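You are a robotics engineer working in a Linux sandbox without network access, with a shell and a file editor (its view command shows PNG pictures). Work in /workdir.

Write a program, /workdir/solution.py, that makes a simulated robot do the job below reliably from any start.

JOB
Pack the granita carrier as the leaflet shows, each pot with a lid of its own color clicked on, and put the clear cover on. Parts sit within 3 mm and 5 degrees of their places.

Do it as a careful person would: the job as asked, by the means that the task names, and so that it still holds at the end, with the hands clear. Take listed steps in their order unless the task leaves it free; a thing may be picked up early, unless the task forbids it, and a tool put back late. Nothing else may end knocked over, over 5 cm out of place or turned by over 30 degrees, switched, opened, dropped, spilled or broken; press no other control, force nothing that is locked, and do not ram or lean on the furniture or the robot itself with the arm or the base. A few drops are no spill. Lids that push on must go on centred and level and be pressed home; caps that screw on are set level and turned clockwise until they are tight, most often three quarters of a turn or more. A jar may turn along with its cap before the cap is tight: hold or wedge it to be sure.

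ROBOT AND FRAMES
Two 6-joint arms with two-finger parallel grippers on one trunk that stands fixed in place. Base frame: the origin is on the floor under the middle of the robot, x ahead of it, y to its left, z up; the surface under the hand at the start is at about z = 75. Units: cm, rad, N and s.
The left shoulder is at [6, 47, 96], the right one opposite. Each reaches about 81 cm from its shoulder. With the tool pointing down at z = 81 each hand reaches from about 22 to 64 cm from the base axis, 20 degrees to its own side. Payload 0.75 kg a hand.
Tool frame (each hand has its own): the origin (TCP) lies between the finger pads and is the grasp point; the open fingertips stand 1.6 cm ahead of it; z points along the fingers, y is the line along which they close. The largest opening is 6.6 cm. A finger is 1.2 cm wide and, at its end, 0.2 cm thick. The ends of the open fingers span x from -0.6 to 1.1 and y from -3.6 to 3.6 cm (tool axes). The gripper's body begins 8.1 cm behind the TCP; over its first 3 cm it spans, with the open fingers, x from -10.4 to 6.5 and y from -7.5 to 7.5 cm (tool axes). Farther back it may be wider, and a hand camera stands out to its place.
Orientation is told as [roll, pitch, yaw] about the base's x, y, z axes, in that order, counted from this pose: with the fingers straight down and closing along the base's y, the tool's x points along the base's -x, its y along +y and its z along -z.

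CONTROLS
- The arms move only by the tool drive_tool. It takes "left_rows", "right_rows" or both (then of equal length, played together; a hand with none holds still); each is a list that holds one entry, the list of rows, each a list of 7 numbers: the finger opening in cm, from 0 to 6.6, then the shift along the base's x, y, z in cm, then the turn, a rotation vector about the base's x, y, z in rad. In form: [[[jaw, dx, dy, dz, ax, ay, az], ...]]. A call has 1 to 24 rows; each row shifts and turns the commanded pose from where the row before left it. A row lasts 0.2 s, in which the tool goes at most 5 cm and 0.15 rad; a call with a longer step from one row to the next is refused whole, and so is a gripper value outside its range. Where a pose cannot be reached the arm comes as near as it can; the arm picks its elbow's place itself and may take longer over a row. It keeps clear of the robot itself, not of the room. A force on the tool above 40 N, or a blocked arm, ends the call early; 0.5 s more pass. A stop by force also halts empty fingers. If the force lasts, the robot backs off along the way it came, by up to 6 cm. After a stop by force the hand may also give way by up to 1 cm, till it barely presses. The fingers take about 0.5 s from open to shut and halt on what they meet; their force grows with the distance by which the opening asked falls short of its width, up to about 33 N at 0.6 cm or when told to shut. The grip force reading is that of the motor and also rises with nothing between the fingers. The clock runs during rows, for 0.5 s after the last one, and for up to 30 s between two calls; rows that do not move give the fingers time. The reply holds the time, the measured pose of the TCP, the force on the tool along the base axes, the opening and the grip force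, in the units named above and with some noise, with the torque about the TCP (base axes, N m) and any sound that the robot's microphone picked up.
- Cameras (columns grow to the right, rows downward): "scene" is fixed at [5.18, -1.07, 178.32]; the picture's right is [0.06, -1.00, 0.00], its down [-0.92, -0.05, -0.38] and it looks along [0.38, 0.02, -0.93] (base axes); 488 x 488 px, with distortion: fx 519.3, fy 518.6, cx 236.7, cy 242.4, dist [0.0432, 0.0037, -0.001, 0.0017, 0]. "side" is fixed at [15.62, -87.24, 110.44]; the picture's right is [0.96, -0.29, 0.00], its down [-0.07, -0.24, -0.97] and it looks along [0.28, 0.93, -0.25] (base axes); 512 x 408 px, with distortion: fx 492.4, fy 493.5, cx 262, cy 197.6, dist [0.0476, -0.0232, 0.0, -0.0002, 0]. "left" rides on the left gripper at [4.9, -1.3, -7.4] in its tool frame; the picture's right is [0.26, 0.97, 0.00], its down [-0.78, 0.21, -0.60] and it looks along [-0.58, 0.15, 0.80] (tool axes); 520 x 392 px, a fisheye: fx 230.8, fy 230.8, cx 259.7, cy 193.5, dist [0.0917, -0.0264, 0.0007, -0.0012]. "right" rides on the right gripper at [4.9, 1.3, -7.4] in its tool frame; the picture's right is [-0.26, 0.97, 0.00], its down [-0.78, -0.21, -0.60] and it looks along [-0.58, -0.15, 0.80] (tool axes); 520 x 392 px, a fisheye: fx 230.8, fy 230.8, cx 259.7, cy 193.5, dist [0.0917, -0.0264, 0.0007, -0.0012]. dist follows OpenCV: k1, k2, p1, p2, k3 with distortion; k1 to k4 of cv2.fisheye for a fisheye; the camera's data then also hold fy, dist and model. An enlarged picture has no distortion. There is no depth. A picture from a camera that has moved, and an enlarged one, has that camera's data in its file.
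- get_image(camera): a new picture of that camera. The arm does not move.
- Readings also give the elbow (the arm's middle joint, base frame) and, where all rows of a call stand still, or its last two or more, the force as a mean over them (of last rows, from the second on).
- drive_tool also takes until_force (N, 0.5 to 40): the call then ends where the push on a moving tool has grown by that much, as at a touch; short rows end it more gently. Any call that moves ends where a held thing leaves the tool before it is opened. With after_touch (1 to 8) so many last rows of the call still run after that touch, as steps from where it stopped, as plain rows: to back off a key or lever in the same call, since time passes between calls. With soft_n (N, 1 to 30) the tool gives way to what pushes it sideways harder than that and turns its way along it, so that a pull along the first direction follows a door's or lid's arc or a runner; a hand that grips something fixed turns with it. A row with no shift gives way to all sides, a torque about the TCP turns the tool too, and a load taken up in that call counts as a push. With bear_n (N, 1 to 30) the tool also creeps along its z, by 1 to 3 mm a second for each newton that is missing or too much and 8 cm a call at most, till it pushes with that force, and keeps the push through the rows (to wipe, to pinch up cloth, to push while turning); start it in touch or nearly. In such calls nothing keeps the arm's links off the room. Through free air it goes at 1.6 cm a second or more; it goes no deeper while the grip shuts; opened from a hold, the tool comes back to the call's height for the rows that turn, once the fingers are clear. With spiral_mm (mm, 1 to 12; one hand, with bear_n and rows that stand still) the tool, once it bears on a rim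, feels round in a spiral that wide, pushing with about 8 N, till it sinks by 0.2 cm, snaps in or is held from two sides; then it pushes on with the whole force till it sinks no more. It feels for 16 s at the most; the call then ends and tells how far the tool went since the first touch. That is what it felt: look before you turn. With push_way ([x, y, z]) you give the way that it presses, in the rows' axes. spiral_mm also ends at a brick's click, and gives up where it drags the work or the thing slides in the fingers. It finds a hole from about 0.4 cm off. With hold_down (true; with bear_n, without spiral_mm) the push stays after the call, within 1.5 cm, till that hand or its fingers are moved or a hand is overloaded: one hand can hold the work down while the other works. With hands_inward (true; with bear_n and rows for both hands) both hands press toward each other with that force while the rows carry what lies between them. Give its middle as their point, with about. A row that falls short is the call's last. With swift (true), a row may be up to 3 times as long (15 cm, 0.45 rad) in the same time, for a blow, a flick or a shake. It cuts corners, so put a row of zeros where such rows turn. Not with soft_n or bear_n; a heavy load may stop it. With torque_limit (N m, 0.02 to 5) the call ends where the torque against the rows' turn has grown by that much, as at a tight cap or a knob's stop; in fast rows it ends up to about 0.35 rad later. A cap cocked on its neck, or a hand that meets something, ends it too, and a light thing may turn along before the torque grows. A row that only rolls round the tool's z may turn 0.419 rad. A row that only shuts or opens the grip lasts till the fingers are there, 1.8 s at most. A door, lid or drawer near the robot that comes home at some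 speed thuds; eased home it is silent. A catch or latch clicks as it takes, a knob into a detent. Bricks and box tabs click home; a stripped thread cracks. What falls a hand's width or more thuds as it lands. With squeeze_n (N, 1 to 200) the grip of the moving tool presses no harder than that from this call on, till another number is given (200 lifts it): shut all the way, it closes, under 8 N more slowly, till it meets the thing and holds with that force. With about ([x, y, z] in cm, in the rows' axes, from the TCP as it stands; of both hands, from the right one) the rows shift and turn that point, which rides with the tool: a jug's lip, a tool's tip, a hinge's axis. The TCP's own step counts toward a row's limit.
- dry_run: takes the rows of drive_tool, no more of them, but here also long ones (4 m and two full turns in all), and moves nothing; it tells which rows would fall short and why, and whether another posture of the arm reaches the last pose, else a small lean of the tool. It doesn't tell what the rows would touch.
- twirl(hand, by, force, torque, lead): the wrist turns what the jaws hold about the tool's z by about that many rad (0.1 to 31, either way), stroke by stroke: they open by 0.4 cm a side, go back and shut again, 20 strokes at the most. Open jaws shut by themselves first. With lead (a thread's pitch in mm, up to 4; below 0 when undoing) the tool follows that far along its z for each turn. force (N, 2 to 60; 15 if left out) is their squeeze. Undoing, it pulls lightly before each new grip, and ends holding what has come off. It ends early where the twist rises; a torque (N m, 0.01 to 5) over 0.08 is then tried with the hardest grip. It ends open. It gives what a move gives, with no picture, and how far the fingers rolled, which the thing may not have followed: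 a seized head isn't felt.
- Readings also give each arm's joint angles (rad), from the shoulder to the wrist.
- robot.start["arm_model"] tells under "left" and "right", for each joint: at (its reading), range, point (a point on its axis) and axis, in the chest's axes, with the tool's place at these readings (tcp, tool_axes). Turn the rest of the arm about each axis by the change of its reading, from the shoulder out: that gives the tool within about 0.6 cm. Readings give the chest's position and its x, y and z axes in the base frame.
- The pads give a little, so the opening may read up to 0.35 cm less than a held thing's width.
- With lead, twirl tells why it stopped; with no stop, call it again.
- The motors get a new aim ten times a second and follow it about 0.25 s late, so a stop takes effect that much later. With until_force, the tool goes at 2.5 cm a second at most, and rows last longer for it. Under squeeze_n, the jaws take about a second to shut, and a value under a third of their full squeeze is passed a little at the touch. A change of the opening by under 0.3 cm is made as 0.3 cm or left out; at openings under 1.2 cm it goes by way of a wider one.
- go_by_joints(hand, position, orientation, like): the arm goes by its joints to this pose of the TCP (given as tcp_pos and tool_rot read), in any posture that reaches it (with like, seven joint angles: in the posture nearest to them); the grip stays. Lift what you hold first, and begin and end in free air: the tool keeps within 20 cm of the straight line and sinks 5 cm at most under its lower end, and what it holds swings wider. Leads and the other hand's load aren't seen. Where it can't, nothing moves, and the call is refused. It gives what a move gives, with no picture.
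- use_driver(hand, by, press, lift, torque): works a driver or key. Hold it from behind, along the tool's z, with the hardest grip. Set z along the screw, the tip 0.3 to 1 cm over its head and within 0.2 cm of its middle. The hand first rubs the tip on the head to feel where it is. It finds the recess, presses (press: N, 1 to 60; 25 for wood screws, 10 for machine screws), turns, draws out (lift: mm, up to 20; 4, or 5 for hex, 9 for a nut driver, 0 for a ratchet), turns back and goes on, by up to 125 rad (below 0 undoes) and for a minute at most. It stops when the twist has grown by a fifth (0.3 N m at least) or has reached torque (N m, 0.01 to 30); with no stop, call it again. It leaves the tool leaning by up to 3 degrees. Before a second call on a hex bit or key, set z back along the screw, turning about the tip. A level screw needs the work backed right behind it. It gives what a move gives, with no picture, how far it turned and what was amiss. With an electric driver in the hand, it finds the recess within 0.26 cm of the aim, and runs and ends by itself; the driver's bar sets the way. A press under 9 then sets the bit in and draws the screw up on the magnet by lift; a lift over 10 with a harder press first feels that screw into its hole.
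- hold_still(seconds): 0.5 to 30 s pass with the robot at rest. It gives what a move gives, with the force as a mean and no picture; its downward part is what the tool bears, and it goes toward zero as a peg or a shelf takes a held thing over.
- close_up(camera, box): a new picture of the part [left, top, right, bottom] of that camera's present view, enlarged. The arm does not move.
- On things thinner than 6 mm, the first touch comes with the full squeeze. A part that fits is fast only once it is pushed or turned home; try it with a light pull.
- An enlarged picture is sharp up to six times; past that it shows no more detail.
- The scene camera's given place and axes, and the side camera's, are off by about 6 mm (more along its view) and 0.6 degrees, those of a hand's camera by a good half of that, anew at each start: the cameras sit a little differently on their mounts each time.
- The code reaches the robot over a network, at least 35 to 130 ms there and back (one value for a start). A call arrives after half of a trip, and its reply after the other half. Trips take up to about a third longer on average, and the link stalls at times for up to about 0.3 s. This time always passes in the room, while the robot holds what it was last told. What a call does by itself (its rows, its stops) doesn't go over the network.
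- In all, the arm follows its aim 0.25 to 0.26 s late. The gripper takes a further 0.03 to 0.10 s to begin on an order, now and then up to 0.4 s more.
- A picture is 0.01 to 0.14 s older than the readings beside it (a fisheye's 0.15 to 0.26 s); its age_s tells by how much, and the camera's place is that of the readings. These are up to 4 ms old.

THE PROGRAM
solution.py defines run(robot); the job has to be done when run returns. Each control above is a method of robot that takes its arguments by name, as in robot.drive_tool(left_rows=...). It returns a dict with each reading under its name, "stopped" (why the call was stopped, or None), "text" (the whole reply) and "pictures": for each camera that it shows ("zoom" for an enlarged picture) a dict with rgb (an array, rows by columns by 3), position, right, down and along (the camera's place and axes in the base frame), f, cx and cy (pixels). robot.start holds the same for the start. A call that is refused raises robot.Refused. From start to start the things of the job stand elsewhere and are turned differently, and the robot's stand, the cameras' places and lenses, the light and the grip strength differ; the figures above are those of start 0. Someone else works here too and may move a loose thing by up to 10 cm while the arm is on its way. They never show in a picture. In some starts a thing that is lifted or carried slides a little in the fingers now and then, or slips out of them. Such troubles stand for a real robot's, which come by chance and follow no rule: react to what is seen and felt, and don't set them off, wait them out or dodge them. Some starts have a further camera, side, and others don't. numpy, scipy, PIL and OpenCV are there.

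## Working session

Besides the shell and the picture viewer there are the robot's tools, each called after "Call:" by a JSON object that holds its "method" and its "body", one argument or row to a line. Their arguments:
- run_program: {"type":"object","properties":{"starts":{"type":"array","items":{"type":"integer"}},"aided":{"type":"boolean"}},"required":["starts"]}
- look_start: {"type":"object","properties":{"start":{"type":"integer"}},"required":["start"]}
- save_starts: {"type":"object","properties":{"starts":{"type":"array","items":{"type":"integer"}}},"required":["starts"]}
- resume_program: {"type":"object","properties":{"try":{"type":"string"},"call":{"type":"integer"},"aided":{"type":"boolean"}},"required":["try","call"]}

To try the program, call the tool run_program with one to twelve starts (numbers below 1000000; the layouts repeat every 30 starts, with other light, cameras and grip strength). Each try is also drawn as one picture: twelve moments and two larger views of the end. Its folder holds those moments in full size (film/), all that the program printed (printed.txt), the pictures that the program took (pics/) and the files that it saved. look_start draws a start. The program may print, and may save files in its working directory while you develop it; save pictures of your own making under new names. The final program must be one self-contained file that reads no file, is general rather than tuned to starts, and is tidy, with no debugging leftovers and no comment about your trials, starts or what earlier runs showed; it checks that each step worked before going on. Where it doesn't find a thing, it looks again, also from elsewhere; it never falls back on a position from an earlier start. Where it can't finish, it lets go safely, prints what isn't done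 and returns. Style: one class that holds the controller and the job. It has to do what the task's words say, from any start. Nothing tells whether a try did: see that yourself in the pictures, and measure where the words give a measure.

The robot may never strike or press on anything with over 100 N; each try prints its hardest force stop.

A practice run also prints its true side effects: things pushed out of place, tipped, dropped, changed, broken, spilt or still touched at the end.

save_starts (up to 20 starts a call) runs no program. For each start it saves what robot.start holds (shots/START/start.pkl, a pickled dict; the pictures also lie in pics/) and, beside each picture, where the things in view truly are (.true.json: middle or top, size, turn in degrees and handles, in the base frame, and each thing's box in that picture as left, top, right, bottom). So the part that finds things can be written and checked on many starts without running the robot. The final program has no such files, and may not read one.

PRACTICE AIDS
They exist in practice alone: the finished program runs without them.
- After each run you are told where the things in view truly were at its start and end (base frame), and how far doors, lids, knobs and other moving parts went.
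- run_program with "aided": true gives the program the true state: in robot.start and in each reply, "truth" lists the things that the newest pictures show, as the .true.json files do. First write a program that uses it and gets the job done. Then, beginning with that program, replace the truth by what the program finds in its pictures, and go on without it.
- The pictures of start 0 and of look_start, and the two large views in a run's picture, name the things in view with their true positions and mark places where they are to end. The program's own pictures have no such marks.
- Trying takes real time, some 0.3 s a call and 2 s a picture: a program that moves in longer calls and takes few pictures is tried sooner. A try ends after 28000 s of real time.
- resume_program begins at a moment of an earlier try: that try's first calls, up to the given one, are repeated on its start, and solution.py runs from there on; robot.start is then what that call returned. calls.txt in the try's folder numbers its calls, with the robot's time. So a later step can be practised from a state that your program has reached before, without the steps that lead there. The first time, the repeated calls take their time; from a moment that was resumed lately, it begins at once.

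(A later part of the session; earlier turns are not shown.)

```bash
cd /workdir && cat src/a_geometry.py src/b_shapes.py src/c_things.py
```

```text
import functools
import itertools
from types import SimpleNamespace as Record

import cv2
import numpy as np
from scipy.ndimage import gaussian_filter1d
from scipy.optimize import least_squares
from scipy.spatial import ConvexHull
from scipy.spatial.transform import Rotation

# ----------------------------------------------------------------------------
# Rigid motions (cm, rad); a pose is a 4 x 4 matrix
# ----------------------------------------------------------------------------

DEG = np.pi / 180
TABLE = 75.0


def pose(shift=(0, 0, 0), turn=(0, 0, 0)):
    T = np.eye(4)
    T[:3, :3] = cv2.Rodrigues(np.array(turn, float))[0]
    T[:3, 3] = shift
    return T


def planar(x, y, z, yaw=0.0):
    return pose((x, y, z), (0, 0, yaw))


def inverse(T):
    return np.linalg.inv(T)


def apply(T, points):
    return np.asarray(points, float) @ T[:3, :3].T + T[:3, 3]


def turn_of(T):
    return Rotation.from_matrix(T[:3, :3]).as_rotvec()


def twist(T):
    return np.r_[T[:3, 3], turn_of(T)]


def gap(A, B):
    """Shift and turn, in the outer frame, that lead from pose A to pose B."""
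    return np.r_[B[:3, 3] - A[:3, 3], turn_of(B @ inverse(A))]


def nudged(T, step):
    """Pose T after a shift and a turn about its own origin, given in the outer frame."""
    out = pose(turn=step[3:]) @ T
    out[:3, 3] = T[:3, 3] + step[:3]
    return out


def raised(T, height):
    return pose((0, 0, height)) @ T


def yaw_of(T):
    return np.arctan2(T[1, 0], T[0, 0])


def tilt_of(T):
    return np.arccos(np.clip(T[2, 2], -1, 1))


def wrapped(angle, period=2 * np.pi):
    return (angle + period / 2) % period - period / 2


def norm(v):
    return np.linalg.norm(v, axis=-1)


def spread(shift, turn):
    """Six standard deviations from a shift (cm) and a turn (degrees), each one or three values."""
    return np.r_[np.broadcast_to(shift, 3), np.broadcast_to(turn, 3) * DEG]


def frame(T, parent=None, **more):
    return Record(T=T, parent=parent, **more)


def chain(node):
    return [] if node is None else [node] + chain(node.parent)


def among(node, nodes):
    return any(node is other for other in nodes)


def world(node):
    return node.T if node.parent is None else world(node.parent) @ node.T


# ----------------------------------------------------------------------------
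# Shapes: every thing is a list of coloured convex solids
# ----------------------------------------------------------------------------

PAINT = dict(table=(185, 185, 185), white=(225, 225, 222), grey=(150, 155, 165), black=(50, 50, 52),
             blue=(52, 78, 122), teal=(62, 165, 175), wood=(170, 130, 86),
             red=(185, 52, 57), green=(97, 160, 68), yellow=(215, 170, 42))
PAINTS = list(PAINT)
FIRST_HUE = PAINTS.index("blue")
FLAVOURS = ("red", "green", "yellow")
LOG_PAINT, LOG_SHADE, LOG_GLINT = (np.log(light * np.array(list(PAINT.values())) + 12 + sheen)
                                   for light, sheen in ((1, 0), (0.25, 0), (1, 125)))


def solid(paint, corners, pitch=0.35):
    """A convex solid with its face planes and with points spaced along its edges."""
    hull = ConvexHull(np.array(corners, float))
    points, tangents, faces = [], [], []
    for face, (triangle, others) in enumerate(zip(hull.simplices, hull.neighbors)):
        for k, other in enumerate(others):
            normals = hull.equations[[face, other], :3]
            if other > face and normals[0] @ normals[1] < 0.99995:
                a, b = hull.points[np.delete(triangle, k)]
                count = max(1, round(norm(b - a) / pitch))
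                points += list(a + np.outer((np.arange(count) + 0.5) / count, b - a))
                tangents += [(b - a) / norm(b - a)] * count
                faces += [normals] * count
    vertices = hull.points[hull.vertices]
    low, high = vertices.min(0), vertices.max(0)
    distinct = np.unique(hull.equations.round(4) + 0.0, axis=0, return_index=True)[1]
    return Record(paint=PAINTS.index(paint), planes=hull.equations[distinct], vertices=vertices,
                  low=low, high=high, middle=(low + high) / 2, radius=norm(vertices - (low + high) / 2).max(),
                  points=np.array(points), tangents=np.array(tangents), faces=np.array(faces))


def block(paint, xs, ys, zs, bevel=(0, 0, 0)):
    """A box whose upper edges across x and y and whose upright edges may be bevelled."""
    (x0, x1), (y0, y1), (z0, z1), (bx, by, bz) = sorted(xs), sorted(ys), zs, bevel
    corners = []
    for z, dx, dy in ((z0, 0, 0), (z1 - max(bx, by), 0, 0), (z1, bx, by)):
        for (x, sx), (y, sy) in itertools.product(((x0 + dx, 1), (x1 - dx, -1)), ((y0 + dy, 1), (y1 - dy, -1))):
            corners += [(x + sx * bz * a, y + sy * bz * b, z) for a, b in ((0, 1), (0.3, 0.3), (1, 0))]
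    return solid(paint, np.unique(np.round(corners, 4), axis=0))


def turned(paint, *rings):
    """A round solid from (radius, height) rings."""
    angles = np.arange(32) * np.pi / 16
    return solid(paint, [(1.003 * r * np.cos(a), 1.003 * r * np.sin(a), z) for r, z in rings for a in angles], 0.45)


def rounded(paint, xs, ys, zs, radius):
    """A box with all edges rounded."""
    ways = np.array([w for w in itertools.product((0, 1), repeat=3) if any(w)], float)
    ways *= 1.03 / norm(ways)[:, None] * np.where(ways.sum(1) == 1, 1 / 1.03, 1)[:, None]
    middle, half = np.mean([xs, ys, zs], 1), np.ptp([xs, ys, zs], axis=1) / 2
    return solid(paint, [middle + np.multiply(signs, half - radius + radius * way)
                         for signs in itertools.product((-1, 1), repeat=3) for way in ways])


def bounds(solids):
    return np.min([part.low for part in solids], 0), np.max([part.high for part in solids], 0)


def pierces(middle, radius, rays):
    return np.flatnonzero(middle @ middle - np.maximum(rays @ middle, 0) ** 2 < radius ** 2)


def cast(things, origin, rays):
    """Depth, paint and owner of what each ray from the origin meets first."""
    depth = np.full(len(rays), np.inf)
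    paint = np.zeros(len(rays), int)
    owner = np.full(len(rays), -1)
    for index, thing in enumerate(things):
        back = inverse(world(thing))
        start, ways = apply(back, origin), rays @ back[:3, :3].T
        low, high = bounds(thing.shape)
        close = pierces((low + high) / 2 - start, norm(high - low) / 2, ways)
        for part in thing.shape if len(close) else ():
            near = close[pierces(part.middle - start, part.radius, ways[close])]
            if not len(near):
                continue
            rate = part.planes[:, :3] @ ways[near].T
            rate[rate == 0] = 1e-12
            cross = -(part.planes[:, :3] @ start + part.planes[:, 3])[:, None] / rate
            enter = np.where(rate < 0, cross, -np.inf).max(0)
            hit = (enter > 0) & (enter < np.where(rate > 0, cross, np.inf).min(0)) & (enter < depth[near])
            depth[near[hit]], paint[near[hit]], owner[near[hit]] = enter[hit], part.paint, index
    return depth, paint, owner


def clearance(poses, points, things, cap=2.0):
    """For each pose of a cloud of points: how far it keeps from the things, up to cap."""
    poses = np.reshape(poses, (-1, 4, 4))
    cloud = (points @ poses[:, :3, :3].transpose(0, 2, 1) + poses[:, None, :3, 3]).reshape(-1, 3)
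    room = np.full(len(cloud), cap)
    for thing in things:
        T, (low, high) = world(thing), bounds(thing.hull)
        corners = apply(T, list(itertools.product(*zip(low, high))))
        near = np.flatnonzero(cloud[:, 2] < corners[:, 2].max() + cap)
        near = near[((cloud[near] > corners.min(0) - cap) & (cloud[near] < corners.max(0) + cap)).all(1)]
        local = apply(inverse(T), cloud[near])
        for part in thing.hull if len(near) else ():
            beyond = norm(np.maximum(np.maximum(part.low - local, local - part.high), 0))
            inner = beyond < cap
            depth = (local[inner] @ part.planes[:, :3].T + part.planes[:, 3]).max(1, initial=-np.inf)
            depth = np.where(beyond[inner] > 0, np.maximum(depth, beyond[inner]), depth)
            room[near[inner]] = np.minimum(room[near[inner]], depth)
    return room.reshape(len(poses), -1).min(1)


def skin(solids, pitch):
    """Points about a pitch apart on the edges and faces of solids."""
    points = []
    for part in solids:
        for a, b, c in part.vertices[ConvexHull(part.vertices).simplices]:
            count = int(max(norm(a - b), norm(b - c), norm(c - a)) / pitch * 2) + 1
            points += [(i * a + j * b + (count - i - j) * c) / count
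                       for i in range(count + 1) for j in range(count + 1 - i)]
    points = np.vstack([part.vertices for part in solids] + [part.points for part in solids] + [points])
    kept = np.unique(np.floor(points / pitch), axis=0, return_index=True)[1]
    return points[kept]


# ----------------------------------------------------------------------------
# The things of the job. Each has its origin in the middle of its foot, x along its length.
# The carrier's y points to its spoon pocket.
# ----------------------------------------------------------------------------

FLOOR, RIM, LEDGE, LID_SEAT = 1.0, 4.2, 3.2, 4.85
CELLS = [(x, y) for y in (1.9, -4.1) for x in (-6.0, 0.0, 6.0)]
RACK_SLOTS = (("long divider", 0, 0), ("short divider", -6.65, -4.84), ("short divider", 6.65, -4.84))
POT_LYING = pose((-2.7, 0, 2.11), (0, 87.5 * DEG, 0))
LEAFLET_LEAN = pose(turn=(60 * DEG, 0, 0))
PANEL, PANEL_SCALE = np.array([10.2, 5.4]), 0.41
SIGNS = (-1, 1)
NOWHERE = pose((0, 0, -500))
SHIFTING, STAYING = spread([0.3, 0.3, 0], [0, 0, 1]), spread([0.02, 0.02, 0], [0, 0, 0.05])
STOCK = [("carrier",), ("rack",), ("leaflet",), ("freezer pack",), ("freezer pack",), ("cover",), ("spoon packet",),
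         *[(name, colour) for name in ("pot", "lid") for colour in 2 * FLAVOURS]]


def carrier_shape():
    parts = [block("blue", (-11.2, 11.2), (-6.9, 6.9), (0, FLOOR)),
             block("white", (-11.2, 11.2), (4.7, 5.1), (FLOOR, 4.0), (0, 0.05, 0))]
    for s in SIGNS:
        for x, y, heights in ((12.2, 7.85, (0, RIM)), (12.7, 8.4, (2.7, LEDGE))):
            end = ((11.2, y), (x - 0.6, y), (x - 0.18, y - 0.18), (x, y - 0.6))
            parts.append(solid("blue", [(s * a, t * b, z) for t in SIGNS for z in heights for a, b in end]))
            parts.append(block("blue", (-11.2, 11.2), (s * 6.9, s * y), heights))
        parts.append(block("white", (s * 8.8, s * 9.2), (-6.9, 4.7), (FLOOR, 4.0), (0.05, 0, 0)))
        corner = ((11.2, FLOOR), (11.2, 4.0), (6.18, FLOOR), (6.18, 3.8), (6.38, 4.0))
        parts.append(solid("white", [(s * x, y, z) for y in (5.1, 6.9) for x, z in corner]))
        for t in SIGNS:
            rib = t * np.array([0.26, 0.6])
            parts.append(block("white", (s * 8.8, s * 8.3), rib - 1.1, (FLOOR, 3.8), (0, 0.1, 0)))
            parts += [block("white", rib + 3 * s, ys, (FLOOR, 3.8), (0.1, 0, 0)) for ys in ((4.2, 4.7), (-6.9, -6.4))]
    return parts


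def rack_shape():
    parts = [block("wood", (-13.45, 13.45), (-6.25, 1.4), (0, 1.2), (0, 0, 0.6))]
    for name, x, y in RACK_SLOTS:
        reach = 9.4 if name == "long divider" else 6.4
        parts += [block("wood", (x - reach, x + reach), (y + s * 0.28, y + s * 0.65), (1.2, 1.95)) for s in SIGNS]
    return parts


def divider_shape(spans, whole, notched):
    return ([block("grey", (spans[0][0], spans[-1][1]), (-0.2, 0.2), whole)]
            + [block("grey", span, (-0.2, 0.2), notched) for span in spans])


def pot_shape(colour):
    """A pot with its white band. Its glossy foot mirrors the table and shows no clear outline."""
    levels = ((colour, 0, 2.97), ("white", 2.97, 3.76), (colour, 3.76, 5.4))
    parts = [turned(paint, *[(2.11 + 0.24 * z / 5.4, z) for z in heights]) for paint, *heights in levels]
    foot, clear = parts[0], parts[0].points[:, 2] > 2.5
    foot.points, foot.tangents, foot.faces = foot.points[clear], foot.tangents[clear], foot.faces[clear]
    return parts


def handle_shape():
    return ([rounded("blue", (-4.48, 4.48), (-0.68, 0.68), (7.2, 8.6), 0.3)]
            + [rounded("blue", (s * 3.2, s * 4.42), (-0.61, 0.61), (5.8, 7.7), 0.18) for s in SIGNS])


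def on_leaflet(x, y, lift=0.0):
    """The point of the leaflet at which its picture from above shows a place in the carrier."""
    return apply(LEAFLET_LEAN, (*(PANEL + PANEL_SCALE * np.array([x, y])), lift))


def leaflet_shape():
    board = solid("white", apply(LEAFLET_LEAN, list(itertools.product((-21.2, 21.2), (0, 30), (-0.3, 0)))), 1.0)
    return [board, solid("blue", [on_leaflet(*corner) for corner in itertools.product((-12.7, 12.7), (-8.4, 8.4), (0, 0.01))])]


@functools.cache
def kind(name, colour=None):
    """Shape, collision hull and grip data of a kind of thing.

    period: the turn after which it looks the same (0 if round); width: what the fingers close on;
    tips: height down to which the fingers reach; spots: where along its length they may take it;
    squeeze: N; play: how it can lie in its seat.
    """
    def made(shape, hull=None, period=np.pi, **grip):
        hull = hull or [solid("table", np.vstack([part.vertices for part in shape]))]
        return dict(name=name, colour=colour, shape=shape, hull=hull, period=period,
                    height=bounds(hull)[1][2], points=skin(hull, 1.0), **grip)

    slot, pocket = spread([0.04, 0.04, 0.4], [0.5, 2, 0.2]), spread([0.1, 0.06, 0.4], [1, 2, 0.4])
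    if name == "carrier":
        return made(carrier_shape(), carrier_shape(), 2 * np.pi, paint="blue")
    if name == "rack":
        return made(rack_shape(), rack_shape(), 2 * np.pi, paint="wood")
    if name == "leaflet":
        return made(leaflet_shape(), leaflet_shape()[:1], 2 * np.pi, paint="blue")
    if name == "long divider":
        shape = divider_shape(((-8.75, -3.28), (-2.72, 2.72), (3.28, 8.75)), (0, 1.6), (1.6, 3.2))
        return made(shape, paint="grey", width=0.4, tips=1.5, spots=(0, 1.5, 4.7, 6.2), squeeze=33, play=slot)
    if name == "short divider":
        shape = divider_shape(((-5.75, -0.27), (0.27, 5.75)), (1.6, 3.2), (0, 1.6))
        return made(shape, paint="grey", width=0.4, tips=1.7, spots=(-2.6, 1.8, 2.6, 3.4), squeeze=33, play=slot)
    if name == "freezer pack":
        shape = [rounded("teal", (-5.58, 5.58), (-0.89, 0.89), (0, 6.2), 0.28)]
        hull = [block("teal", (-5.6, 5.6), (-0.9, 0.9), (0, 6.2))]
        return made(shape, hull, paint="teal", width=1.8, tips=4.1, spots=(0, 1.5, 3), squeeze=33, play=pocket)
    if name == "spoon packet":
        shape = [block("wood", (-6, 6), (-0.8, 0.8), (0, 5.6))]
        return made(shape, paint="wood", width=1.6, tips=3.9, spots=(0, 1.5, 3, 4.5), squeeze=20, play=pocket)
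    if name == "pot":
        play = spread([0.3, 0.3, 0.05], [0.3, 0.3, 0])
        return made(pot_shape(colour), period=0, paint=colour, width=4.6, tips=3.8, spots=(0,), squeeze=25, play=play)
    if name == "lid":
        shape, play = [turned(colour, (2.67, 0), (2.67, 1.25), (2.1, 1.7))], spread([0.03, 0.03, 0.05], [0.5, 0.5, 0])
        return made(shape, period=0, paint=colour, width=5.35, tips=0.3, spots=(0,), squeeze=33, play=play)
    hull = [block("table", (-12.65, 12.65), (-8.3, 8.3), (0, 5.8)), block("blue", (-4.5, 4.5), (-0.7, 0.7), (5.8, 8.6))]
    play = spread([0.15, 0.15, 0.4], [1, 1, 1])
    return made(handle_shape(), hull, paint="blue", width=1.4, tips=7.1, spots=(0, 1, 2), squeeze=33, play=play)


def make_thing(name, colour=None, T=NOWHERE, parent=None):
    return frame(T, parent, lost=parent is None, relays=0, tries=0, setbacks=[], original=None, **kind(name, colour))


def make_seat(T, parent=None, depth=0.0, cost=0.0, home=None, **more):
    """A place for a thing, so deep below the rim that guides it. home is the seat in the carrier that it leads to."""
    return frame(T, parent, depth=depth, cost=cost, home=home, **more)


def openings(thing):
    """How far the fingers open to let go of a thing, and to take it."""
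    return [round(min(thing.width + give, 6.6), 1) for give in (0.6, 2.0)]


def mark(thing):
    """The corners, in the base frame, of what is coloured in a thing."""
    low, high = bounds([part for part in thing.shape if PAINTS[part.paint] == thing.paint])
    return apply(world(thing), list(itertools.product(*zip(low, high))))


def lose(thing):
    thing.T, thing.parent, thing.lost = NOWHERE, None, True


def cell_of(pot):
    return min(CELLS, key=lambda cell: norm(pot.T[:2, 3] - cell))


def is_lying(thing):
    return tilt_of(world(thing)) > 60 * DEG


def grip_depth(thing):
    """How far below a thing's top the fingers reach."""
    return 2.9 if is_lying(thing) else thing.height - thing.tips


def sliding(thing, shift, turn):
    """The spread, in its own axes, of a thing that may have slid and turned on the table."""
    upward = abs(world(thing)[2, :3]) > 0.7
    return spread(shift * ~upward, turn * upward * [1, 1, thing.period > 0])


def is_slab(thing):
    return thing.name.endswith(("divider", "pack", "packet"))


def is_held(thing):
    return hasattr(thing.parent, "hand")


def label(thing):
    return f"{thing.colour} {thing.name}" if thing.colour else thing.name


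# ----------------------------------------------------------------------------
# The gripper, in the tool's frame, and the arm
# ----------------------------------------------------------------------------

PAD = np.array([0.35, 0, 1.3])
HAND_LENGTH, UPPER_ARM, FOREARM = 19.98, np.array([5.955, 0, 30.0]), 30.0
JOINT_AXES = (2, 1, 1, 2, 1, 2)
JOINT_LOW = np.array([-3.05, -1.81, 0.2, -3.05, -1.83, -3.05])
JOINT_HIGH = np.array([3.05, 1.22, 3.1, 3.05, 2.2, 3.05])


@functools.cache
def finger_tip(s):
    section = ((1.6, (-0.15, 0.86), (0, 0.1)), (-4.6, (-2.35, 2.1), (0.6, 2.85)))
    return [solid("black", [(x, s * y, z) for z, xs, ys in section for x in xs for y in ys], 0.12)]


@functools.cache
def finger_root(s):
    bulge = [(1.7 + 1.3 * np.cos(a), s * y, -4.9 + 1.6 * np.sin(a))
             for a in np.arange(8) * np.pi / 4 for y in (0.45, 3.1)]
    return [solid("black", bulge), block("black", (-2.7, 1.9), (s * 0.4, s * 3.2), (-8.1, -4.5))]


@functools.cache
def hand_body():
    return [block("black", (-2.3, 2.1), (-7.6, 7.6), (-10.8, -8.0)),
            block("black", (-12, -3), (-2.4, 2.4), (-14.2, -9.8)),
            block("black", (-3.3, 3.3), (-3.3, 3.3), (-23, -10.8))]


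@functools.cache
def hand_points(opening):
    """Points on the fingers, on the gripper's body and on its camera."""
    camera = block("black", (4.6, 6.7), (-2.4, 2.4), (-9.4, -7.4))
    points = [skin(hand_body(), 2.4), skin([camera], 1.3)]
    for s in SIGNS:
        fine, coarse = skin(finger_tip(s), 0.4), skin(finger_tip(s) + finger_root(s), 1.3)
        points.append(np.r_[fine[fine[:, 2] > -1.0], coarse[coarse[:, 2] <= -1.0]] + (0, s * opening / 2, 0))
    return np.vstack(points)


@functools.cache
def limb(length):
    return [block("black", (-3.2, 3.2), (-3.6, 3.6), (-3, length + 3))]


def links(shoulder, q):
    """Poses of the six joints and of the tool."""
    origins = (shoulder, (0, 0, 0), UPPER_ARM, (0, 0, FOREARM), (0, 0, 0), (0, 0, 0))
    steps = [pose(origin, np.eye(3)[axis] * angle) for origin, axis, angle in zip(origins, JOINT_AXES, q)]
    return list(itertools.accumulate(steps + [pose((0, 0, HAND_LENGTH))], np.matmul))


def forward(shoulder, q):
    return links(shoulder, q)[-1]


def jacobian(shoulder, q):
    *joints, tool = links(shoulder, q)
    axes = np.array([T[:3, axis] for T, axis in zip(joints, JOINT_AXES)])
    return np.c_[np.cross(axes, [tool[:3, 3] - T[:3, 3] for T in joints]), axes].T


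def wrist_of(T):
    return T[..., :3, 3] - HAND_LENGTH * T[..., :3, 2]


def joints_for(shoulder, T):
    """Joint angles, with the elbow up and the wrist bent down, for one tool pose or a stack of them."""
    x, y, z = np.moveaxis(wrist_of(T) - shoulder, -1, 0)
    upper, crank = norm(UPPER_ARM), np.arctan2(UPPER_ARM[0], UPPER_ARM[2])
    bend = np.arccos(np.clip((x * x + y * y + z * z - upper ** 2 - FOREARM ** 2) / (2 * upper * FOREARM), -1, 1))
    waist = np.arctan2(y, x)
    pitch = np.arctan2(np.hypot(x, y), z) - np.arctan2(FOREARM * np.sin(bend), upper + FOREARM * np.cos(bend))
    forearm = Rotation.from_euler("ZY", np.c_[waist.ravel(), (pitch + bend).ravel()])
    M = forearm.inv().as_matrix().reshape(T[..., :3, :3].shape) @ T[..., :3, :3]
    return np.stack([waist, pitch - crank, bend + crank, np.arctan2(M[..., 1, 2], M[..., 0, 2]),
                     np.arccos(np.clip(M[..., 2, 2], -1, 1)), np.arctan2(M[..., 2, 1], -M[..., 2, 0])], -1)


def leaning(heading, lean):
    """The tool with level jaws, its fingers leaning from straight down toward a heading."""
    return pose(turn=(0, 0, heading)) @ pose(turn=(0, np.pi - lean, 0))
```

```bash
cd /workdir && cat src/f_paths.py src/g_control.py
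```

```text
# ----------------------------------------------------------------------------
# Paths
# ----------------------------------------------------------------------------

LEVER = np.array([1, 1, 1, 10, 10, 10])

# Views of the carrier for calibration: turn from the shoulder's bearing, lean, distance back, height
LOOKOUTS = ((0, 15, 14, 19), (0, 0, 17, 12), (-45, 10, 11, 15), (-35, 35, 12, 12), (0, 35, 10, 11),
            (40, 30, 10, 11), (45, 10, 14, 14))
FULL_REACH = 59.4


def load_of(q):
    """The share of its greatest load that the shoulder bears."""
    return max(0.64 * np.sin(q[1] + 0.196) + 0.36 * np.sin(q[1] + q[2]), 0.0)


def sag(q):
    """By how much the motors' aim has to lead the joints against the arm's weight."""
    return np.array([0, -25.5 * load_of(q), -7, 0, -1.2, 0]) / 1000


def friction_play(q):
    """How far the aim can go to either side of that before a joint follows."""
    return np.array([2.8, 4 + 13.3 * load_of(q), 6.4, 2.4, 2.6, 2.4]) / 1000


def within_reach(shoulder, T, reach=57.5):
    """The tool pose, drawn level toward the shoulder as far as is needed to reach it."""
    away = wrist_of(T) - shoulder
    excess = max(norm(away[:2]) - np.sqrt(max(reach ** 2 - away[2] ** 2, 0)), 0)
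    return pose(np.r_[-excess * away[:2] / norm(away[:2]), 0]) @ T


def unrolled(T, bearing):
    """The tool pose, turned about the vertical so that its wrist needs no roll for an arm that has this bearing."""
    return pose(turn=(0, 0, bearing - yaw_of(T @ pose(turn=(0, 0, np.pi / 2))) + np.pi / 2)) @ T


def half_way(shoulder, A, B, detour):
    """A pose between two others, nearer to the shoulder, in which the wrist is not rolled."""
    wrist = (wrist_of(A) + wrist_of(B)) / 2
    bearing = np.arctan2(*(wrist - shoulder)[1::-1])
    T = unrolled(A, bearing)
    T[:3, 3] = wrist - detour * np.array([np.cos(bearing), np.sin(bearing), 0]) + HAND_LENGTH * T[:3, 2]
    return T


def sweep(waypoints, pitch):
    """Tool poses along a path on which the wrist goes straight from each waypoint to the next."""
    poses = [waypoints[0]]
    for A, B in zip(waypoints, waypoints[1:]):
        shift, turn = wrist_of(B) - wrist_of(A), gap(A, B)[3:]
        count = int(max(norm(B[:3, 3] - A[:3, 3]) / pitch, norm(turn) / (0.035 * pitch))) + 1
        for share in np.arange(1, count + 1) / count:
            T = pose(turn=share * turn) @ A
            T[:3, 3] = wrist_of(A) + share * shift + HAND_LENGTH * T[:3, 2]
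            poses.append(T)
    return np.array(poses)


def grips_of(thing):
    """The ways to hold a thing: tool poses in its frame, leaning along its length, and what each costs.

    A pot that has fallen over can also be taken from its side or its foot.
    """
    if is_held(thing):
        return inverse(thing.T)[None], np.zeros(1)
    grips, costs = [], []
    leans = np.r_[0:61:7.5, 75:136:15] if thing.name == "pot" else np.r_[0:61:7.5]
    ends = finger_tip(1)[0].vertices[finger_tip(1)[0].vertices[:, 2] > 0]
    for lean, spot in itertools.product(leans, thing.spots):
        T = pose((-spot, 0, 0)) @ leaning(0, lean * DEG) @ pose(-PAD)
        grips.append(raised(T, thing.tips - apply(T, ends)[:, 2].min()))
        costs.append(0.5 * (min(lean, 60) / 45) ** 2 + 0.2 * (spot / 6) ** 2)
    return np.array(grips), np.array(costs)


def turns_of(thing):
    """The turns about its own axis that leave a thing as it looks."""
    return np.array([pose(turn=(0, 0, yaw)) for yaw in np.arange(0, 2 * np.pi - 1e-6, thing.period or 10 * DEG)])


def posture_cost(arm, tools, lift):
    """How awkward tool poses, and a straight lift from them, are for an arm; infinite where it can't do them."""
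    q = joints_for(arm.shoulder, tools) - arm.offsets
    away = wrist_of(tools) - arm.shoulder
    stretch = np.maximum(norm(away), norm(away + (0, 0, lift)))
    cost = ((np.maximum(stretch - 52, 0) / 7) ** 2 + (np.maximum(stretch - 57, 0) / 2) ** 2
            + 0.05 * (q[..., 3] ** 2 + q[..., 5] ** 2) + 3 * np.maximum(0.6 - q[..., 4], 0))
    able = (stretch < FULL_REACH) & (q > JOINT_LOW).all(-1) & (q < JOINT_HIGH).all(-1) & (q[..., 4] > 0.25)
    return np.where(able, cost, np.inf)


def hold_costs(arm, thing, T, opening, lift, obstacles):
    """For each grip of a thing at pose T: the least cost over the thing's turns, and the turn that has it."""
    tools = (T @ turns_of(thing))[None] @ grips_of(thing)[0][:, None]
    cost = posture_cost(arm, tools, lift)
    cost[(tools[..., 2, :3] @ hand_points(opening).T + tools[..., 2, 3:]).min(-1) < TABLE + 0.2] = np.inf
    able = np.isfinite(cost)
    if able.any() and obstacles:
        room = clearance(tools[able], hand_points(opening), obstacles, 1.2)
        room = np.minimum(room, clearance(raised(tools[able], 3), hand_points(opening)[::2], obstacles, 1.2))
        cost[able] += np.where(room > 0.15, 2 * (1 - room / 1.2) ** 2, np.inf)
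    return cost.min(1), turns_of(thing)[cost.argmin(1)]


PATIENCE = 7


class Failed(Exception):
    """A step did not work out."""


class Packer:
    """Controls both arms and packs the carrier."""

    def __init__(self, robot):
        self.robot = robot
        self.arms = [self.make_arm("left", 1), self.make_arm("right", -1)]
        self.scene = self.make_camera("scene")
        self.things = [make_thing(*sort) for sort in STOCK]
        self.carrier, self.rack, self.leaflet = self.things[:3]
        self.things += [make_thing(name, None, planar(x, y, 1.2), self.rack) for name, x, y in RACK_SLOTS]
        self.clicked, self.doubted, self.border = False, [], None
        self.steps, self.done, self.mishaps = [], 0, 0
        self.take_readings(robot.start)
        for arm in self.arms:
            arm.aim = forward(arm.shoulder, arm.q)

    # ------------------------------------------------------------------------
    # The arms
    # ------------------------------------------------------------------------

    def make_camera(self, name, tool=None):
        picture = self.robot.start["pictures"][name]
        camera = frame((inverse(tool.T) if tool else np.eye(4)) @ camera_pose(picture), tool, name=name, tint=None)
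        camera.lens = make_view(picture, camera)
        return camera

    def make_arm(self, hand, side):
        tool = frame(self.read_pose(self.robot.start, hand), shape=hand_body(), hand=hand)
        return Record(hand=hand, side=side, shoulder=np.array([6.0, 47.0 * side, 96.0]), tool=tool,
                      camera=self.make_camera(hand, tool), offsets=np.zeros(6), fix=np.eye(4), jaw=6.6, held=None, parked=False,
                      bias=np.zeros(6), sightings=[],
                      tips=[frame(np.eye(4), tool, shape=finger_tip(s)) for s in SIGNS],
                      roots=[frame(np.eye(4), tool, shape=finger_root(s)) for s in SIGNS],
                      limbs=[frame(np.eye(4), shape=limb(30.0)) for _ in range(2)])

    @staticmethod
    def read_pose(reply, hand):
        T = pose(reply[hand + "_tcp_pos"])
        T[:3, :3] = Rotation.from_euler("xyz", reply[hand + "_tool_rot"]).as_matrix() @ np.diag([-1, 1, -1])
        return T

    def take_readings(self, reply):
        for arm in self.arms:
            arm.q = np.delete(reply[arm.hand + "_joint angles"], 2) * [-arm.side, 1, 1, -arm.side, 1, -arm.side]
            arm.width = min(reply[arm.hand + "_gripper_width"], 6.6)
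            arm.force = np.array(reply[arm.hand + "_contact_force"])
            self.place_arm(arm, self.read_pose(reply, arm.hand))

    @staticmethod
    def place_arm(arm, reading):
        """Sets the arm's model from the tool pose that its motors tell."""
        for _ in range(2):
            J = jacobian(arm.shoulder, arm.q) * LEVER[:, None]
            error = gap(forward(arm.shoulder, arm.q), reading) * LEVER
            arm.q = arm.q + np.linalg.solve(J.T @ J + 0.5 * np.eye(6), J.T @ error)
        joints = links(arm.shoulder, arm.q + arm.offsets)
        arm.reckoned = joints[-1] @ inverse(forward(arm.shoulder, arm.q)) @ reading
        arm.tool.T = arm.fix @ arm.reckoned
        arm.limbs[0].T, arm.limbs[1].T = joints[1] @ pose(turn=(0, 0.2, 0)), joints[2]
        for s, tip, root in zip(SIGNS, arm.tips, arm.roots):
            tip.T = root.T = pose((0, s * arm.width / 2, 0))

    def drive(self, arm, poses, jaw=None, **options):
        """Sends the motors' aim through tool poses. Returns why it was stopped, or None."""
        arm.jaw = arm.jaw if jaw is None else float(jaw)
        rows = []
        for step in map(gap, [arm.aim, *poses], poses):
            count = int(max(norm(step[:3]) / 4.9, norm(step[3:]) / 0.147)) + 1
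            rows += [[arm.jaw, *(step / count).tolist()]] * count
        for first in range(0, len(rows), 24):
            reply = self.robot.drive_tool(**{arm.hand + "_rows": [rows[first:first + 24]]}, **options)
            self.take_readings(reply)
            self.clicked |= "snap" in reply["text"] or "click" in reply["text"]
            if reply["stopped"]:
                arm.aim = forward(arm.shoulder, arm.q)
                return reply["stopped"]
        arm.aim = poses[-1]
        return None

    @staticmethod
    def lag(arm):
        return joints_for(arm.shoulder, arm.aim) - arm.q - sag(arm.q)

    def note_lag(self, arm, sense):
        """A joint rests anywhere within its friction's play round the bias, and at the edge if it has just moved."""
        lag, play = self.lag(arm), friction_play(arm.q)
        arm.bias = np.where(sense, lag - sense * play, np.clip(arm.bias, lag - play, lag + play))

    def move(self, arm, waypoints, speed=3.0, **options):
        """Moves the tool through poses, by at most so many cm a row, leading each joint by its lag."""
        path = joints_for(arm.shoulder, inverse(arm.fix) @ sweep([arm.tool.T, *waypoints], speed)) - arm.offsets
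        start, slack, aims = arm.q, self.lag(arm) - arm.bias, []
        for previous, q in zip(path, path[1:]):
            slack = np.clip(slack + 30 * (q - previous), -friction_play(q), friction_play(q))
            aims.append(forward(arm.shoulder, q + sag(q) + arm.bias + slack))
        stopped = self.drive(arm, aims + aims[-1:], **options)
        if not stopped:
            recent = arm.q - start if len(path) < 4 else path[-1] - path[-3]
            self.note_lag(arm, np.where(abs(recent) > 0.003, np.sign(recent), 0))
        return stopped

    def nudge(self, arm, shift, point=PAD, **options):
        """Shifts a point of the tool a little. The aim is not turned, since the motors take turns in coarse steps."""
        J = jacobian(arm.shoulder, arm.q)
        lead = np.linalg.solve(J.T @ J + 1e-4 * np.eye(6), J[:3].T)
        effect = J[:3] + np.cross(J[3:].T, arm.tool.T[:3, :3] @ point).T
        start, slack, play, step = arm.q, self.lag(arm) - arm.bias, friction_play(arm.q), np.zeros(3)
        for _ in range(60):
            pull = slack + lead @ step
            step += 0.6 * (shift - effect @ (pull - np.clip(pull, -play, play)))
        stopped = self.drive(arm, [pose(step) @ arm.aim] * 2, **options)
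        if not stopped:
            moved = arm.q - start
            sense = np.where((abs(moved) > 0.25 * play) & (moved * (lead @ step) > 0), np.sign(moved), 0)
            self.note_lag(arm, sense)
        return stopped

    def set_jaw(self, arm, opening, rows=2, **options):
        return self.drive(arm, [arm.aim] * rows, jaw=np.clip(opening, 0, 6.6), **options)

    def relax(self, arm):
        """Takes the push off whatever the hand touches."""
        self.drive(arm, [forward(arm.shoulder, arm.q + sag(arm.q) + arm.bias)] * 2)

    def obstacles(self, *but):
        """The things that stand about, except some and what rides on those."""
        moving = [*but, *(arm.tool for arm in self.arms)]
        return [thing for thing in self.things if not any(among(node, moving) for node in chain(thing))]

    def route(self, arm, goal):
        """Waypoints to a tool pose: up, across with room to spare, and down."""
        start, obstacles = arm.tool.T, self.obstacles()
        points = hand_points(round(arm.jaw, 1))
        if arm.held:
            points = np.r_[points, apply(arm.held.T, arm.held.points)]
        options = []
        low, high = sorted((start[2, 3], goal[2, 3]))
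        levels = [*(high + np.array([0, 2, 4, 6, 9, 12, 16])), *np.arange(low, high - 2, 3)[::-1]]
        for detour, level in itertools.product((0, 8, 20), levels):
            across = [within_reach(arm.shoulder, raised(T, max(level - T[2, 3], 0)), FULL_REACH - 0.3) for T in (start, goal)]
            if detour:
                across.insert(1, half_way(arm.shoulder, *across, detour))
            poses = sweep(across, 2.0)
            q = joints_for(arm.shoulder, poses) - arm.offsets
            if abs(np.diff(q, axis=0)).max() < 0.5 and (q > JOINT_LOW).all() and (q < JOINT_HIGH).all():
                lowest = (poses[:, 2, :3] @ points.T + poses[:, 2, 3:]).min() - TABLE
                options.append((min(clearance(poses, points, obstacles).min(), lowest), across))
                if options[-1][0] > 1.8:
                    break
        room, across = max(options, key=lambda option: option[0], default=(-1, None))
        if room < 0.2:
            raise Failed("there is no free way for the arm")
        return [T for T, previous in zip(across + [goal], [start] + across) if norm(gap(previous, T) * LEVER) > 0.05] or [goal]

    def travel(self, arm, goal):
        for other in self.arms:
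            if other is not arm:
                self.park(other)
        arm.parked = False
        if stopped := self.move(arm, self.route(arm, goal)):
            raise Failed(f"the {arm.hand} arm was stopped on its way: {stopped}")
        arm.tool.T, arm.fix = arm.reckoned, np.eye(4)

    def park(self, arm):
        """Takes a hand out to its side, looking inward or with its load upright.

        Going there by the joints also tells the motors' aim exactly.
        """
        if arm.parked:
            return
        T = unrolled(arm.tool.T, 0) if arm.held else leaning(-65 * DEG * arm.side, 45 * DEG)
        T[:3, 3] = (28.0, 52.0 * arm.side, 125.0) + HAND_LENGTH * T[:3, 2]
        if not self.carrier.lost or arm.tool.T[2, 3] < TABLE + 18:
            self.move(arm, self.route(arm, T), 3.0 if arm.held else 4.5)
        try:
            angles = Rotation.from_matrix(T[:3, :3] @ np.diag([-1, 1, -1])).as_euler("xyz")
            self.take_readings(self.robot.go_by_joints(hand=arm.hand, position=T[:3, 3].tolist(), orientation=angles.tolist()))
            arm.aim, arm.bias = T, np.zeros(6)
            self.note_lag(arm, np.zeros(6))
        except self.robot.Refused:
            self.move(arm, [T])
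        arm.parked = True
```

```bash
cd /workdir && cat src/h_looking.py src/i_planning.py
```

```text
    # ------------------------------------------------------------------------
    # Looking
    # ------------------------------------------------------------------------

    def picture(self, camera):
        view = make_view(self.robot.get_image(camera=camera.name)["pictures"][camera.name], camera)
        view.tint = camera.tint = table_tint(view) if camera.tint is None else camera.tint
        return view

    def zoom(self, camera, points, margin=1.25):
        """An enlarged picture of the part of a camera's view that holds some points."""
        lens = camera.lens
        uv = np.clip(pixels(lens, points), 0, lens.size)
        half = np.clip(margin * np.ptp(uv, axis=0).max() / 2, lens.size[0] / 12, lens.size.min() / 2)
        middle = np.clip((uv.min(0) + uv.max(0)) / 2, half, lens.size - half)
        box = [int(round(edge)) for edge in np.r_[middle - half, middle + half]]
        view = make_view(self.robot.close_up(camera=camera.name, box=box)["pictures"]["zoom"], camera)
        view.tint = camera.tint
        return view

    def side_views(self, points):
        """Enlarged pictures from the parked hands' cameras, each with a pose of its own that is found by the carrier."""
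        views = []
        for arm in self.arms:
            if arm.parked and not arm.held and in_picture(arm.camera.lens, pixels(arm.camera.lens, points)).all():
                view = self.zoom(arm.camera, points, 1.1)
                view.camera = frame(world(arm.camera), name="aside")
                result = fit([view], [self.carrier], self.in_sight(), [(view.camera, spread(0.3, 0.7))], (30, 15, 8, 4))
                self.note("side", result.share, gap(world(arm.camera), view.camera.T))
                views += [view] if result.share[0] > 0.6 else []
        return views

    def in_sight(self):
        """All that can hide something from a camera."""
        return self.things + [part for arm in self.arms for part in (arm.tool, *arm.tips, *arm.roots, *arm.limbs)]

    def place_on_table(self, view, thing, T, reaches):
        """Fits a thing that stands on the table at about a pose to a view, and rates the outcome from 0 to 1."""
        thing.T, things = T, self.in_sight()
        result = fit([view], [thing], things, [(thing, sliding(thing, 1.5, 10))], reaches)
        if thing.name == "leaflet":
            rating = result.share[0] * (0.2 + 0.8 * (sorted(read_layout(view, thing)) == sorted(2 * FLAVOURS)))
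        else:
            colours = judge(view, thing, things)
            rating = colours.match * (1 - colours.spill) * result.share[0] * min(1, colours.visible / 0.5)
        return Record(T=thing.T, rating=rating, corners=mark(thing))

    def seek(self, view, thing):
        """Looks in a view for a thing, also where it was or fallen over, and makes sure of it in an enlarged picture."""
        best, thing.T = Record(T=thing.T, rating=0.45 if thing is self.carrier else 0.3), NOWHERE
        poses = guesses(view, thing, self.in_sight(), 5) + ([] if thing.lost else [best.T])
        if thing.name == "pot" and self.steps:
            poses += guesses(view, thing, self.in_sight(), 3, POT_LYING)
        options = sorted((self.place_on_table(view, thing, T, (6, 3)) for T in poses), key=lambda option: -option.rating)
        while options and best.rating < 0.55 and options[0].rating > 0.05:
            close = [one for one in options if norm(one.corners.mean(0) - options[0].corners.mean(0)) < 3.5]
            options = [one for one in options if not among(one, close)]
            detail = self.zoom(view.camera, np.vstack([one.corners for one in close]))
            best = max([best] + [self.place_on_table(detail, thing, one.T, (20, 10, 5, 3)) for one in close],
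                       key=lambda option: option.rating)
        thing.T, thing.lost = best.T, best.T is NOWHERE
        self.note("seek", label(thing), is_lying(thing), best.rating, best.T[:2, 3], yaw_of(best.T) / DEG)

    def missed(self, view):
        """The things on the table that a view shows to be gone from their places."""
        things, unclear = self.in_sight(), [self.leaflet, self.carrier] if self.covered() else [self.leaflet]
        colours = [(thing, judge(view, thing, things)) for thing in self.on_table() if not among(thing, unclear)]
        return [thing for thing, seen in colours if seen.shown > 40 and seen.visible > 0.2 and seen.match < 0.45]

    def covered(self):
        return self.all_of("cover")[0].parent is self.carrier

    def views_of_table(self):
        """Views in which to look for things: from the scene camera, and then from each hand."""
        for arm in self.arms:
            self.park(arm)
        yield self.picture(self.scene)
        yield self.picture(self.scene)
        for arm, (x, y) in itertools.product(self.arms, ((30, 30), (42, 12))):
            if not arm.held:
                self.travel(arm, pose((x, y * arm.side, TABLE + 22)) @ leaning(-0.5 * arm.side, 15 * DEG))
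                yield self.picture(arm.camera)

    def survey(self):
        """Makes sure where everything stands, and looks for what is lost or has been moved."""
        for view in self.views_of_table():
            overall = view.camera is self.scene
            for thing in self.missed(view) if overall else ():
                lose(thing)
            for thing in self.things:
                if thing.lost or overall and thing is self.carrier and not self.covered():
                    self.seek(view, thing)
            if not any(thing.lost for thing in self.things):
                return
        if self.carrier.lost or self.leaflet.lost:
            raise Failed("the carrier and the leaflet are not both to be found")

    def all_of(self, name, colour=None):
        return [thing for thing in self.things if thing.name == name and colour in (None, thing.colour)]

    def on_table(self):
        return [thing for thing in self.things if not (thing.parent or thing.lost)]

    def find_fingers(self, arm):
        """Finds how the hand's camera sits on its mount, from its pictures of the fingertips."""
        views, tips = [], []
        for opening in (3.0, 6.6):
            self.set_jaw(arm, opening, 4)
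            ends = apply(arm.tool.T, [(0, s * 5, z) for s in SIGNS for z in (-2, 2)])
            views.append(self.zoom(arm.camera, ends, 1.1))
            tips.append([frame(part.T, arm.tool, shape=part.shape) for part in arm.tips + arm.roots])
        for view, parts in zip(views, tips):
            view.only = parts
        fit(views, tips[0][:2] + tips[1][:2], [], [(arm.camera, spread(0.35, 0.4))], (25, 14, 8, 4))

    def sight_carrier(self, arm):
        """Measures where the hand's camera truly is, against the carrier."""
        view, things, believed = self.picture(arm.camera), self.in_sight(), arm.tool.T
        starts = [believed]
        if len(arm.sightings) < 2:
            others = [thing for thing in things if thing is not self.carrier]
            starts += [self.carrier.T @ inverse(T) @ believed for T in guesses(view, self.carrier, others, 1)
                       if abs(wrapped(yaw_of(T) - yaw_of(self.carrier.T))) < 0.5]
        outcomes = []
        for arm.tool.T in starts:
            fit([view], [self.carrier], things, [(arm.tool, spread(1.0, 4))], (30, 20, 12, 5, 3))
            result = fit([view], [self.carrier], things, [(arm.camera, spread(0, 0)), (arm.tool, spread(3, 10))], (3,))
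            outcomes.append(Record(q=arm.q, tool=inverse(self.carrier.T) @ arm.tool.T, share=result.share[0],
                                   information=result.information[6:, 6:], mount=arm.camera.T))
        arm.tool.T = believed
        return max(outcomes, key=lambda outcome: outcome.share)

    def calibrate(self, arm):
        """Finds by how much each joint's reading is off, from views of the carrier in different postures."""
        for turn, lean, back, height in LOOKOUTS:
            spot = self.carrier.T[:3, 3]
            heading = np.arctan2(*(spot - arm.shoulder)[1::-1]) + arm.side * turn * DEG
            T = pose(spot + (-back * np.cos(heading), -back * np.sin(heading), height)) @ leaning(heading, lean * DEG)
            self.travel(arm, within_reach(arm.shoulder, T))
            sighting = self.sight_carrier(arm)
            self.note("sighting", sighting.share)
            if sighting.share > 0.5:
                arm.sightings.append(sighting)
                self.solve_offsets()
        if len(arm.sightings) < 4:
            raise Failed(f"the {arm.hand} hand's camera has too few views of the carrier")

    def solve_offsets(self):
        """The joints' offsets, the cameras' mounts and the carrier's place that best explain all sightings."""
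        scale = np.r_[1.5, 1.5, 1.5 * DEG, np.tile(np.r_[np.full(6, 1.5 * DEG), spread(0.04, 0.15)], 2)]
        origin = self.carrier.T

        def misfits(x):
            values = x * scale
            carrier = nudged(origin, np.r_[values[:2], 0, 0, 0, values[2]])
            rows = [x]
            for arm, own in zip(self.arms, values[3:].reshape(2, 12)):
                for seen in arm.sightings:
                    tool = forward(arm.shoulder, seen.q + own[:6]) @ pose(own[6:9], own[9:])
                    doubt = np.linalg.inv(seen.information) + np.diag(spread(0.05, 0.15) ** 2)
                    rows.append(np.linalg.solve(np.linalg.cholesky(doubt), twist(inverse(carrier @ seen.tool) @ tool)))
            return np.concatenate(rows)

        result = least_squares(misfits, np.zeros(len(scale)), loss="soft_l1", f_scale=2.0, max_nfev=25)
        values = result.x * scale
        self.carrier.T = nudged(origin, np.r_[values[:2], 0, 0, 0, values[2]])
        for arm, own in zip(self.arms, values[3:].reshape(2, 12)):
            arm.offsets = own[:6]
            self.place_arm(arm, forward(arm.shoulder, arm.q))
        self.debug = values, result.fun[len(scale):].reshape(-1, 6)

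    def tie_scene(self, before):
        """Corrects the scene camera, and all that it found, now that the hands have told where the carrier is."""
        shift = self.carrier.T @ inverse(before)
        self.scene.T = shift @ self.scene.T
        view = self.zoom(self.scene, mark(self.carrier))
        if fit([view], [self.carrier], self.in_sight(), [(self.scene, spread(0.7, 0.7))], (8, 4, 3)).share[0] < 0.6:
            raise Failed("the carrier has moved")
        view = self.picture(self.scene)
        for thing in self.on_table():
            if thing is not self.carrier:
                self.place_on_table(view, thing, shift @ thing.T, (4, 3))

    def observe(self, arm, views, targets, free, reaches):
        """Corrects the hand's pose, and some free frames, by the outlines of targets in fresh views."""
        cameras = [(view.camera, spread(0.2, 0.2)) for view in views if view.camera.name == "aside"]
        result = fit(views, targets, self.in_sight(), [(arm.tool, spread(0.15, 0.35)), *free, *cameras], reaches)
        arm.fix = arm.tool.T @ inverse(arm.reckoned)
        return result

    # ------------------------------------------------------------------------
    # Planning: which hand takes which thing how, and whether by way of a spot that both hands reach
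    # ------------------------------------------------------------------------

    def stop(self, thing, seat, opening, slant=np.eye(4)):
        """Per arm and grip, what it costs to hold a thing at a seat, and how the thing is then turned.

        rest is what it will cost to go on from there.
        """
        T = world(seat)
        obstacles = [other for other in self.obstacles(thing, thing.original)
                     if other.name in ("leaflet", "carrier", "cover", "rack") or norm(world(other)[:2, 3] - T[:2, 3]) < 28]
        costs, turns = zip(*(hold_costs(arm, thing, T @ slant, opening, seat.depth + 1, obstacles) for arm in self.arms))
        return Record(thing=thing, seat=seat, opening=opening, cost=np.array(costs) + seat.cost,
                      turns=slant @ np.array(turns), rest=0.0)

    def entries(self, thing, seat):
        """The poses in which a thing can be let go for its seat: in it, a pot a little higher, a slab tilted in its mouth."""
        yield seat
        for height in (0.6, 1.2) if thing.name == "pot" else ():
            yield make_seat(raised(seat.T, height), seat.parent, seat.depth - height, cost=1 + height, home=seat)
        for tilt in (8, 14, 20) if thing.name in ("spoon packet", "freezer pack") else ():
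            side = np.sign(apply(inverse(world(seat)), (0, 0, TABLE))[1])
            edge = (0, side * thing.width / 2, 0)
            mouth = pose(np.add(edge, (0, side * (0.07 - 0.55 * np.tan(tilt * DEG)), 2.45)), (-side * tilt * DEG, 0, 0))
            yield make_seat(seat.T @ mouth @ pose(np.negative(edge)), seat.parent, 0.75, cost=0.5 + tilt / 20, home=seat)

    def free_spots(self, thing, lying=False):
        """Seats among the other things where one can be put down: some that both hands reach, and some for each hand."""
        if "divider" in thing.name:
            slots = [make_seat(planar(x, y, 1.2), self.rack, 0.75) for name, x, y in RACK_SLOTS if name == thing.name]
            others = [world(other)[:3, 3] for other in self.all_of(thing.name)]
            return [slot for slot in slots if norm(others - world(slot)[:3, 3]).min() > 1.5]
        spots = AREA[::4, ::4].reshape(-1, 2)
        spots = spots[(spots @ self.border[:, :2].T + self.border[:, 2]).max(1) < -1.5]
        reaches = np.array([norm(spots - arm.shoulder[:2]) for arm in self.arms])
        rests = [planar(0, 0, 0, yaw) for yaw in np.arange(6 if thing.period else 1) * np.pi / 6]
        rests += [planar(0, 0, 0, yaw) @ POT_LYING for yaw in np.arange(6 * lying) * np.pi / 3]
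        chosen = []
        for rest in rests:
            poses, points = np.array([pose((x, y, TABLE)) @ rest for x, y in spots]), apply(rest, thing.points)
            room = clearance(poses, thing.points[points[:, 2] < 3][::2], self.obstacles(thing, thing.original), 3.0)
            beyond = (points[::9, None, :2] + spots) @ self.border[:, :2].T + self.border[:, 2]
            fits = (room > 0.9) & (beyond < 1.5).all((0, 2))
            for reach, count in zip((reaches.max(0), *reaches), (2, 1, 1) if thing.period or tilt_of(rest) else (10, 3, 3)):
                cost = np.where(fits & (reach < 76), np.maximum(reach, 54) / 4 + reaches.max(0) / 20 - room, np.inf)
                for _ in range(count):
                    if np.isfinite(cost.min()):
                        chosen.append(make_seat(poses[cost.argmin()], depth=1.0))
                        fits &= norm(spots - spots[cost.argmin()]) > 3
                        cost[~fits] = np.inf
        return chosen

    def starts(self, thing):
        """The ways to begin with a thing: as it is held, or with the fingers wide or narrow, and on a slab also aslant."""
        if is_held(thing):
            cost = np.array([[0 if arm.held is thing else np.inf] for arm in self.arms])
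            return [Record(thing=thing, opening=0, cost=cost, turns=np.tile(np.eye(4), (2, 1, 1, 1)))]
        ways = [(openings(thing)[1], 0, 0), (round(thing.width + 1, 1), 0, 0.7)]
        if thing.name in ("spoon packet", "freezer pack") and thing.parent is None:
            ways += [(openings(thing)[1], sign * tilt, 0.5 + tilt / 20) for sign in SIGNS for tilt in (6, 12)]
        return [self.stop(thing, make_seat(world(thing), depth=2.0, cost=cost), opening,
                          pose((0, 0, thing.tips), (tilt * DEG, 0, 0)) @ pose((0, 0, -thing.tips)))
                for opening, tilt, cost in ways]

    def leg(self, here, there):
        """The best hand and grip from one stop to another. Two easy legs cost less than one hard one."""
        grips, costs = grips_of(here.thing)
        total = here.cost + there.cost + costs
        for arm, tried, place in here.thing.setbacks:
            if place is None or norm(place - world(there.seat)[:3, 3]) < 2.5:
                alike = np.einsum("nij,ij->n", grips[:, :3, :3], tried[:3, :3]) > 2.97
                total[[one is arm for one in self.arms]] += 0.4 + alike
        hand, grip = np.unravel_index(total.argmin(), total.shape)
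        return Record(cost=total.min() ** 2 + 4.5 + there.rest, thing=here.thing, arm=self.arms[hand], end=there.seat,
                      grip=grips[grip], opening=here.opening, turn=here.turns[hand, grip], end_turn=there.turns[hand, grip])

    def cheapest(self, starts, ends):
        return min(itertools.starmap(self.leg, itertools.product(starts, ends)), key=lambda leg: leg.cost)

    def plan(self, things, seat, spare=()):
        """The next leg on the cheapest way of one of some like things to a seat, which may lead over relay spots."""
        twin = make_thing(seat.name, seat.colour)
        twin.original = things[0] if len(things) == 1 else None
        mover, (narrow, wide) = things[0] if is_held(things[0]) else twin, openings(twin)
        starts = [start for thing in things for start in self.starts(thing)]
        best = self.cheapest(starts, [self.stop(mover, end, narrow) for end in self.entries(twin, seat)])
        if best.cost > 11 and not (np.isfinite(best.cost) and max(thing.relays for thing in things) > 2):
            ends = [self.stop(twin, end, narrow) for end in self.entries(twin, seat)]
            relays = [self.stop(twin, spot, wide) for spot in [*self.free_spots(twin, all(map(is_lying, things))), *spare]]
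            for onward in (ends, ends + relays):
                for relay in relays:
                    relay.rest = self.cheapest([relay], onward).cost
            if mover is not twin:
                relays = [Record(**vars(self.stop(mover, relay.seat, wide)) | dict(rest=relay.rest)) for relay in relays]
            best = min([best, self.cheapest(starts, relays)] if relays else [best], key=lambda leg: leg.cost)
        return best

    def list_seats(self, layout):
        """What goes where, in the leaflet's steps. Within a step, the places far from the left hand come first."""
        def seat(name, colour, x, y, z=FLOOR, yaw=0.0, depth=RIM - FLOOR):
            one = make_seat(planar(x, y, z, yaw), self.carrier, depth, name=name, colour=colour, filled=None)
            one.home = one
            return one

        steps = [[seat("long divider", None, 0, -1.1)],
                 [seat("short divider", None, 3 * s, -1.1, yaw=np.pi / 2) for s in SIGNS],
                 [seat("freezer pack", None, 10.2 * s, -1.1, yaw=np.pi / 2) for s in SIGNS],
                 [seat("spoon packet", None, 0, 6.0)],
                 [seat("pot", colour, *cell) for cell, colour in zip(CELLS, layout)],
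                 [seat("lid", colour, *cell, FLOOR + LID_SEAT, depth=0.7) for cell, colour in zip(CELLS, layout)],
                 [seat("cover", None, 0, 0, LEDGE, depth=RIM - LEDGE)]]
        return [sorted(step, key=lambda one: -norm(world(one)[:3, 3] - self.arms[0].shoulder)) for step in steps]
```

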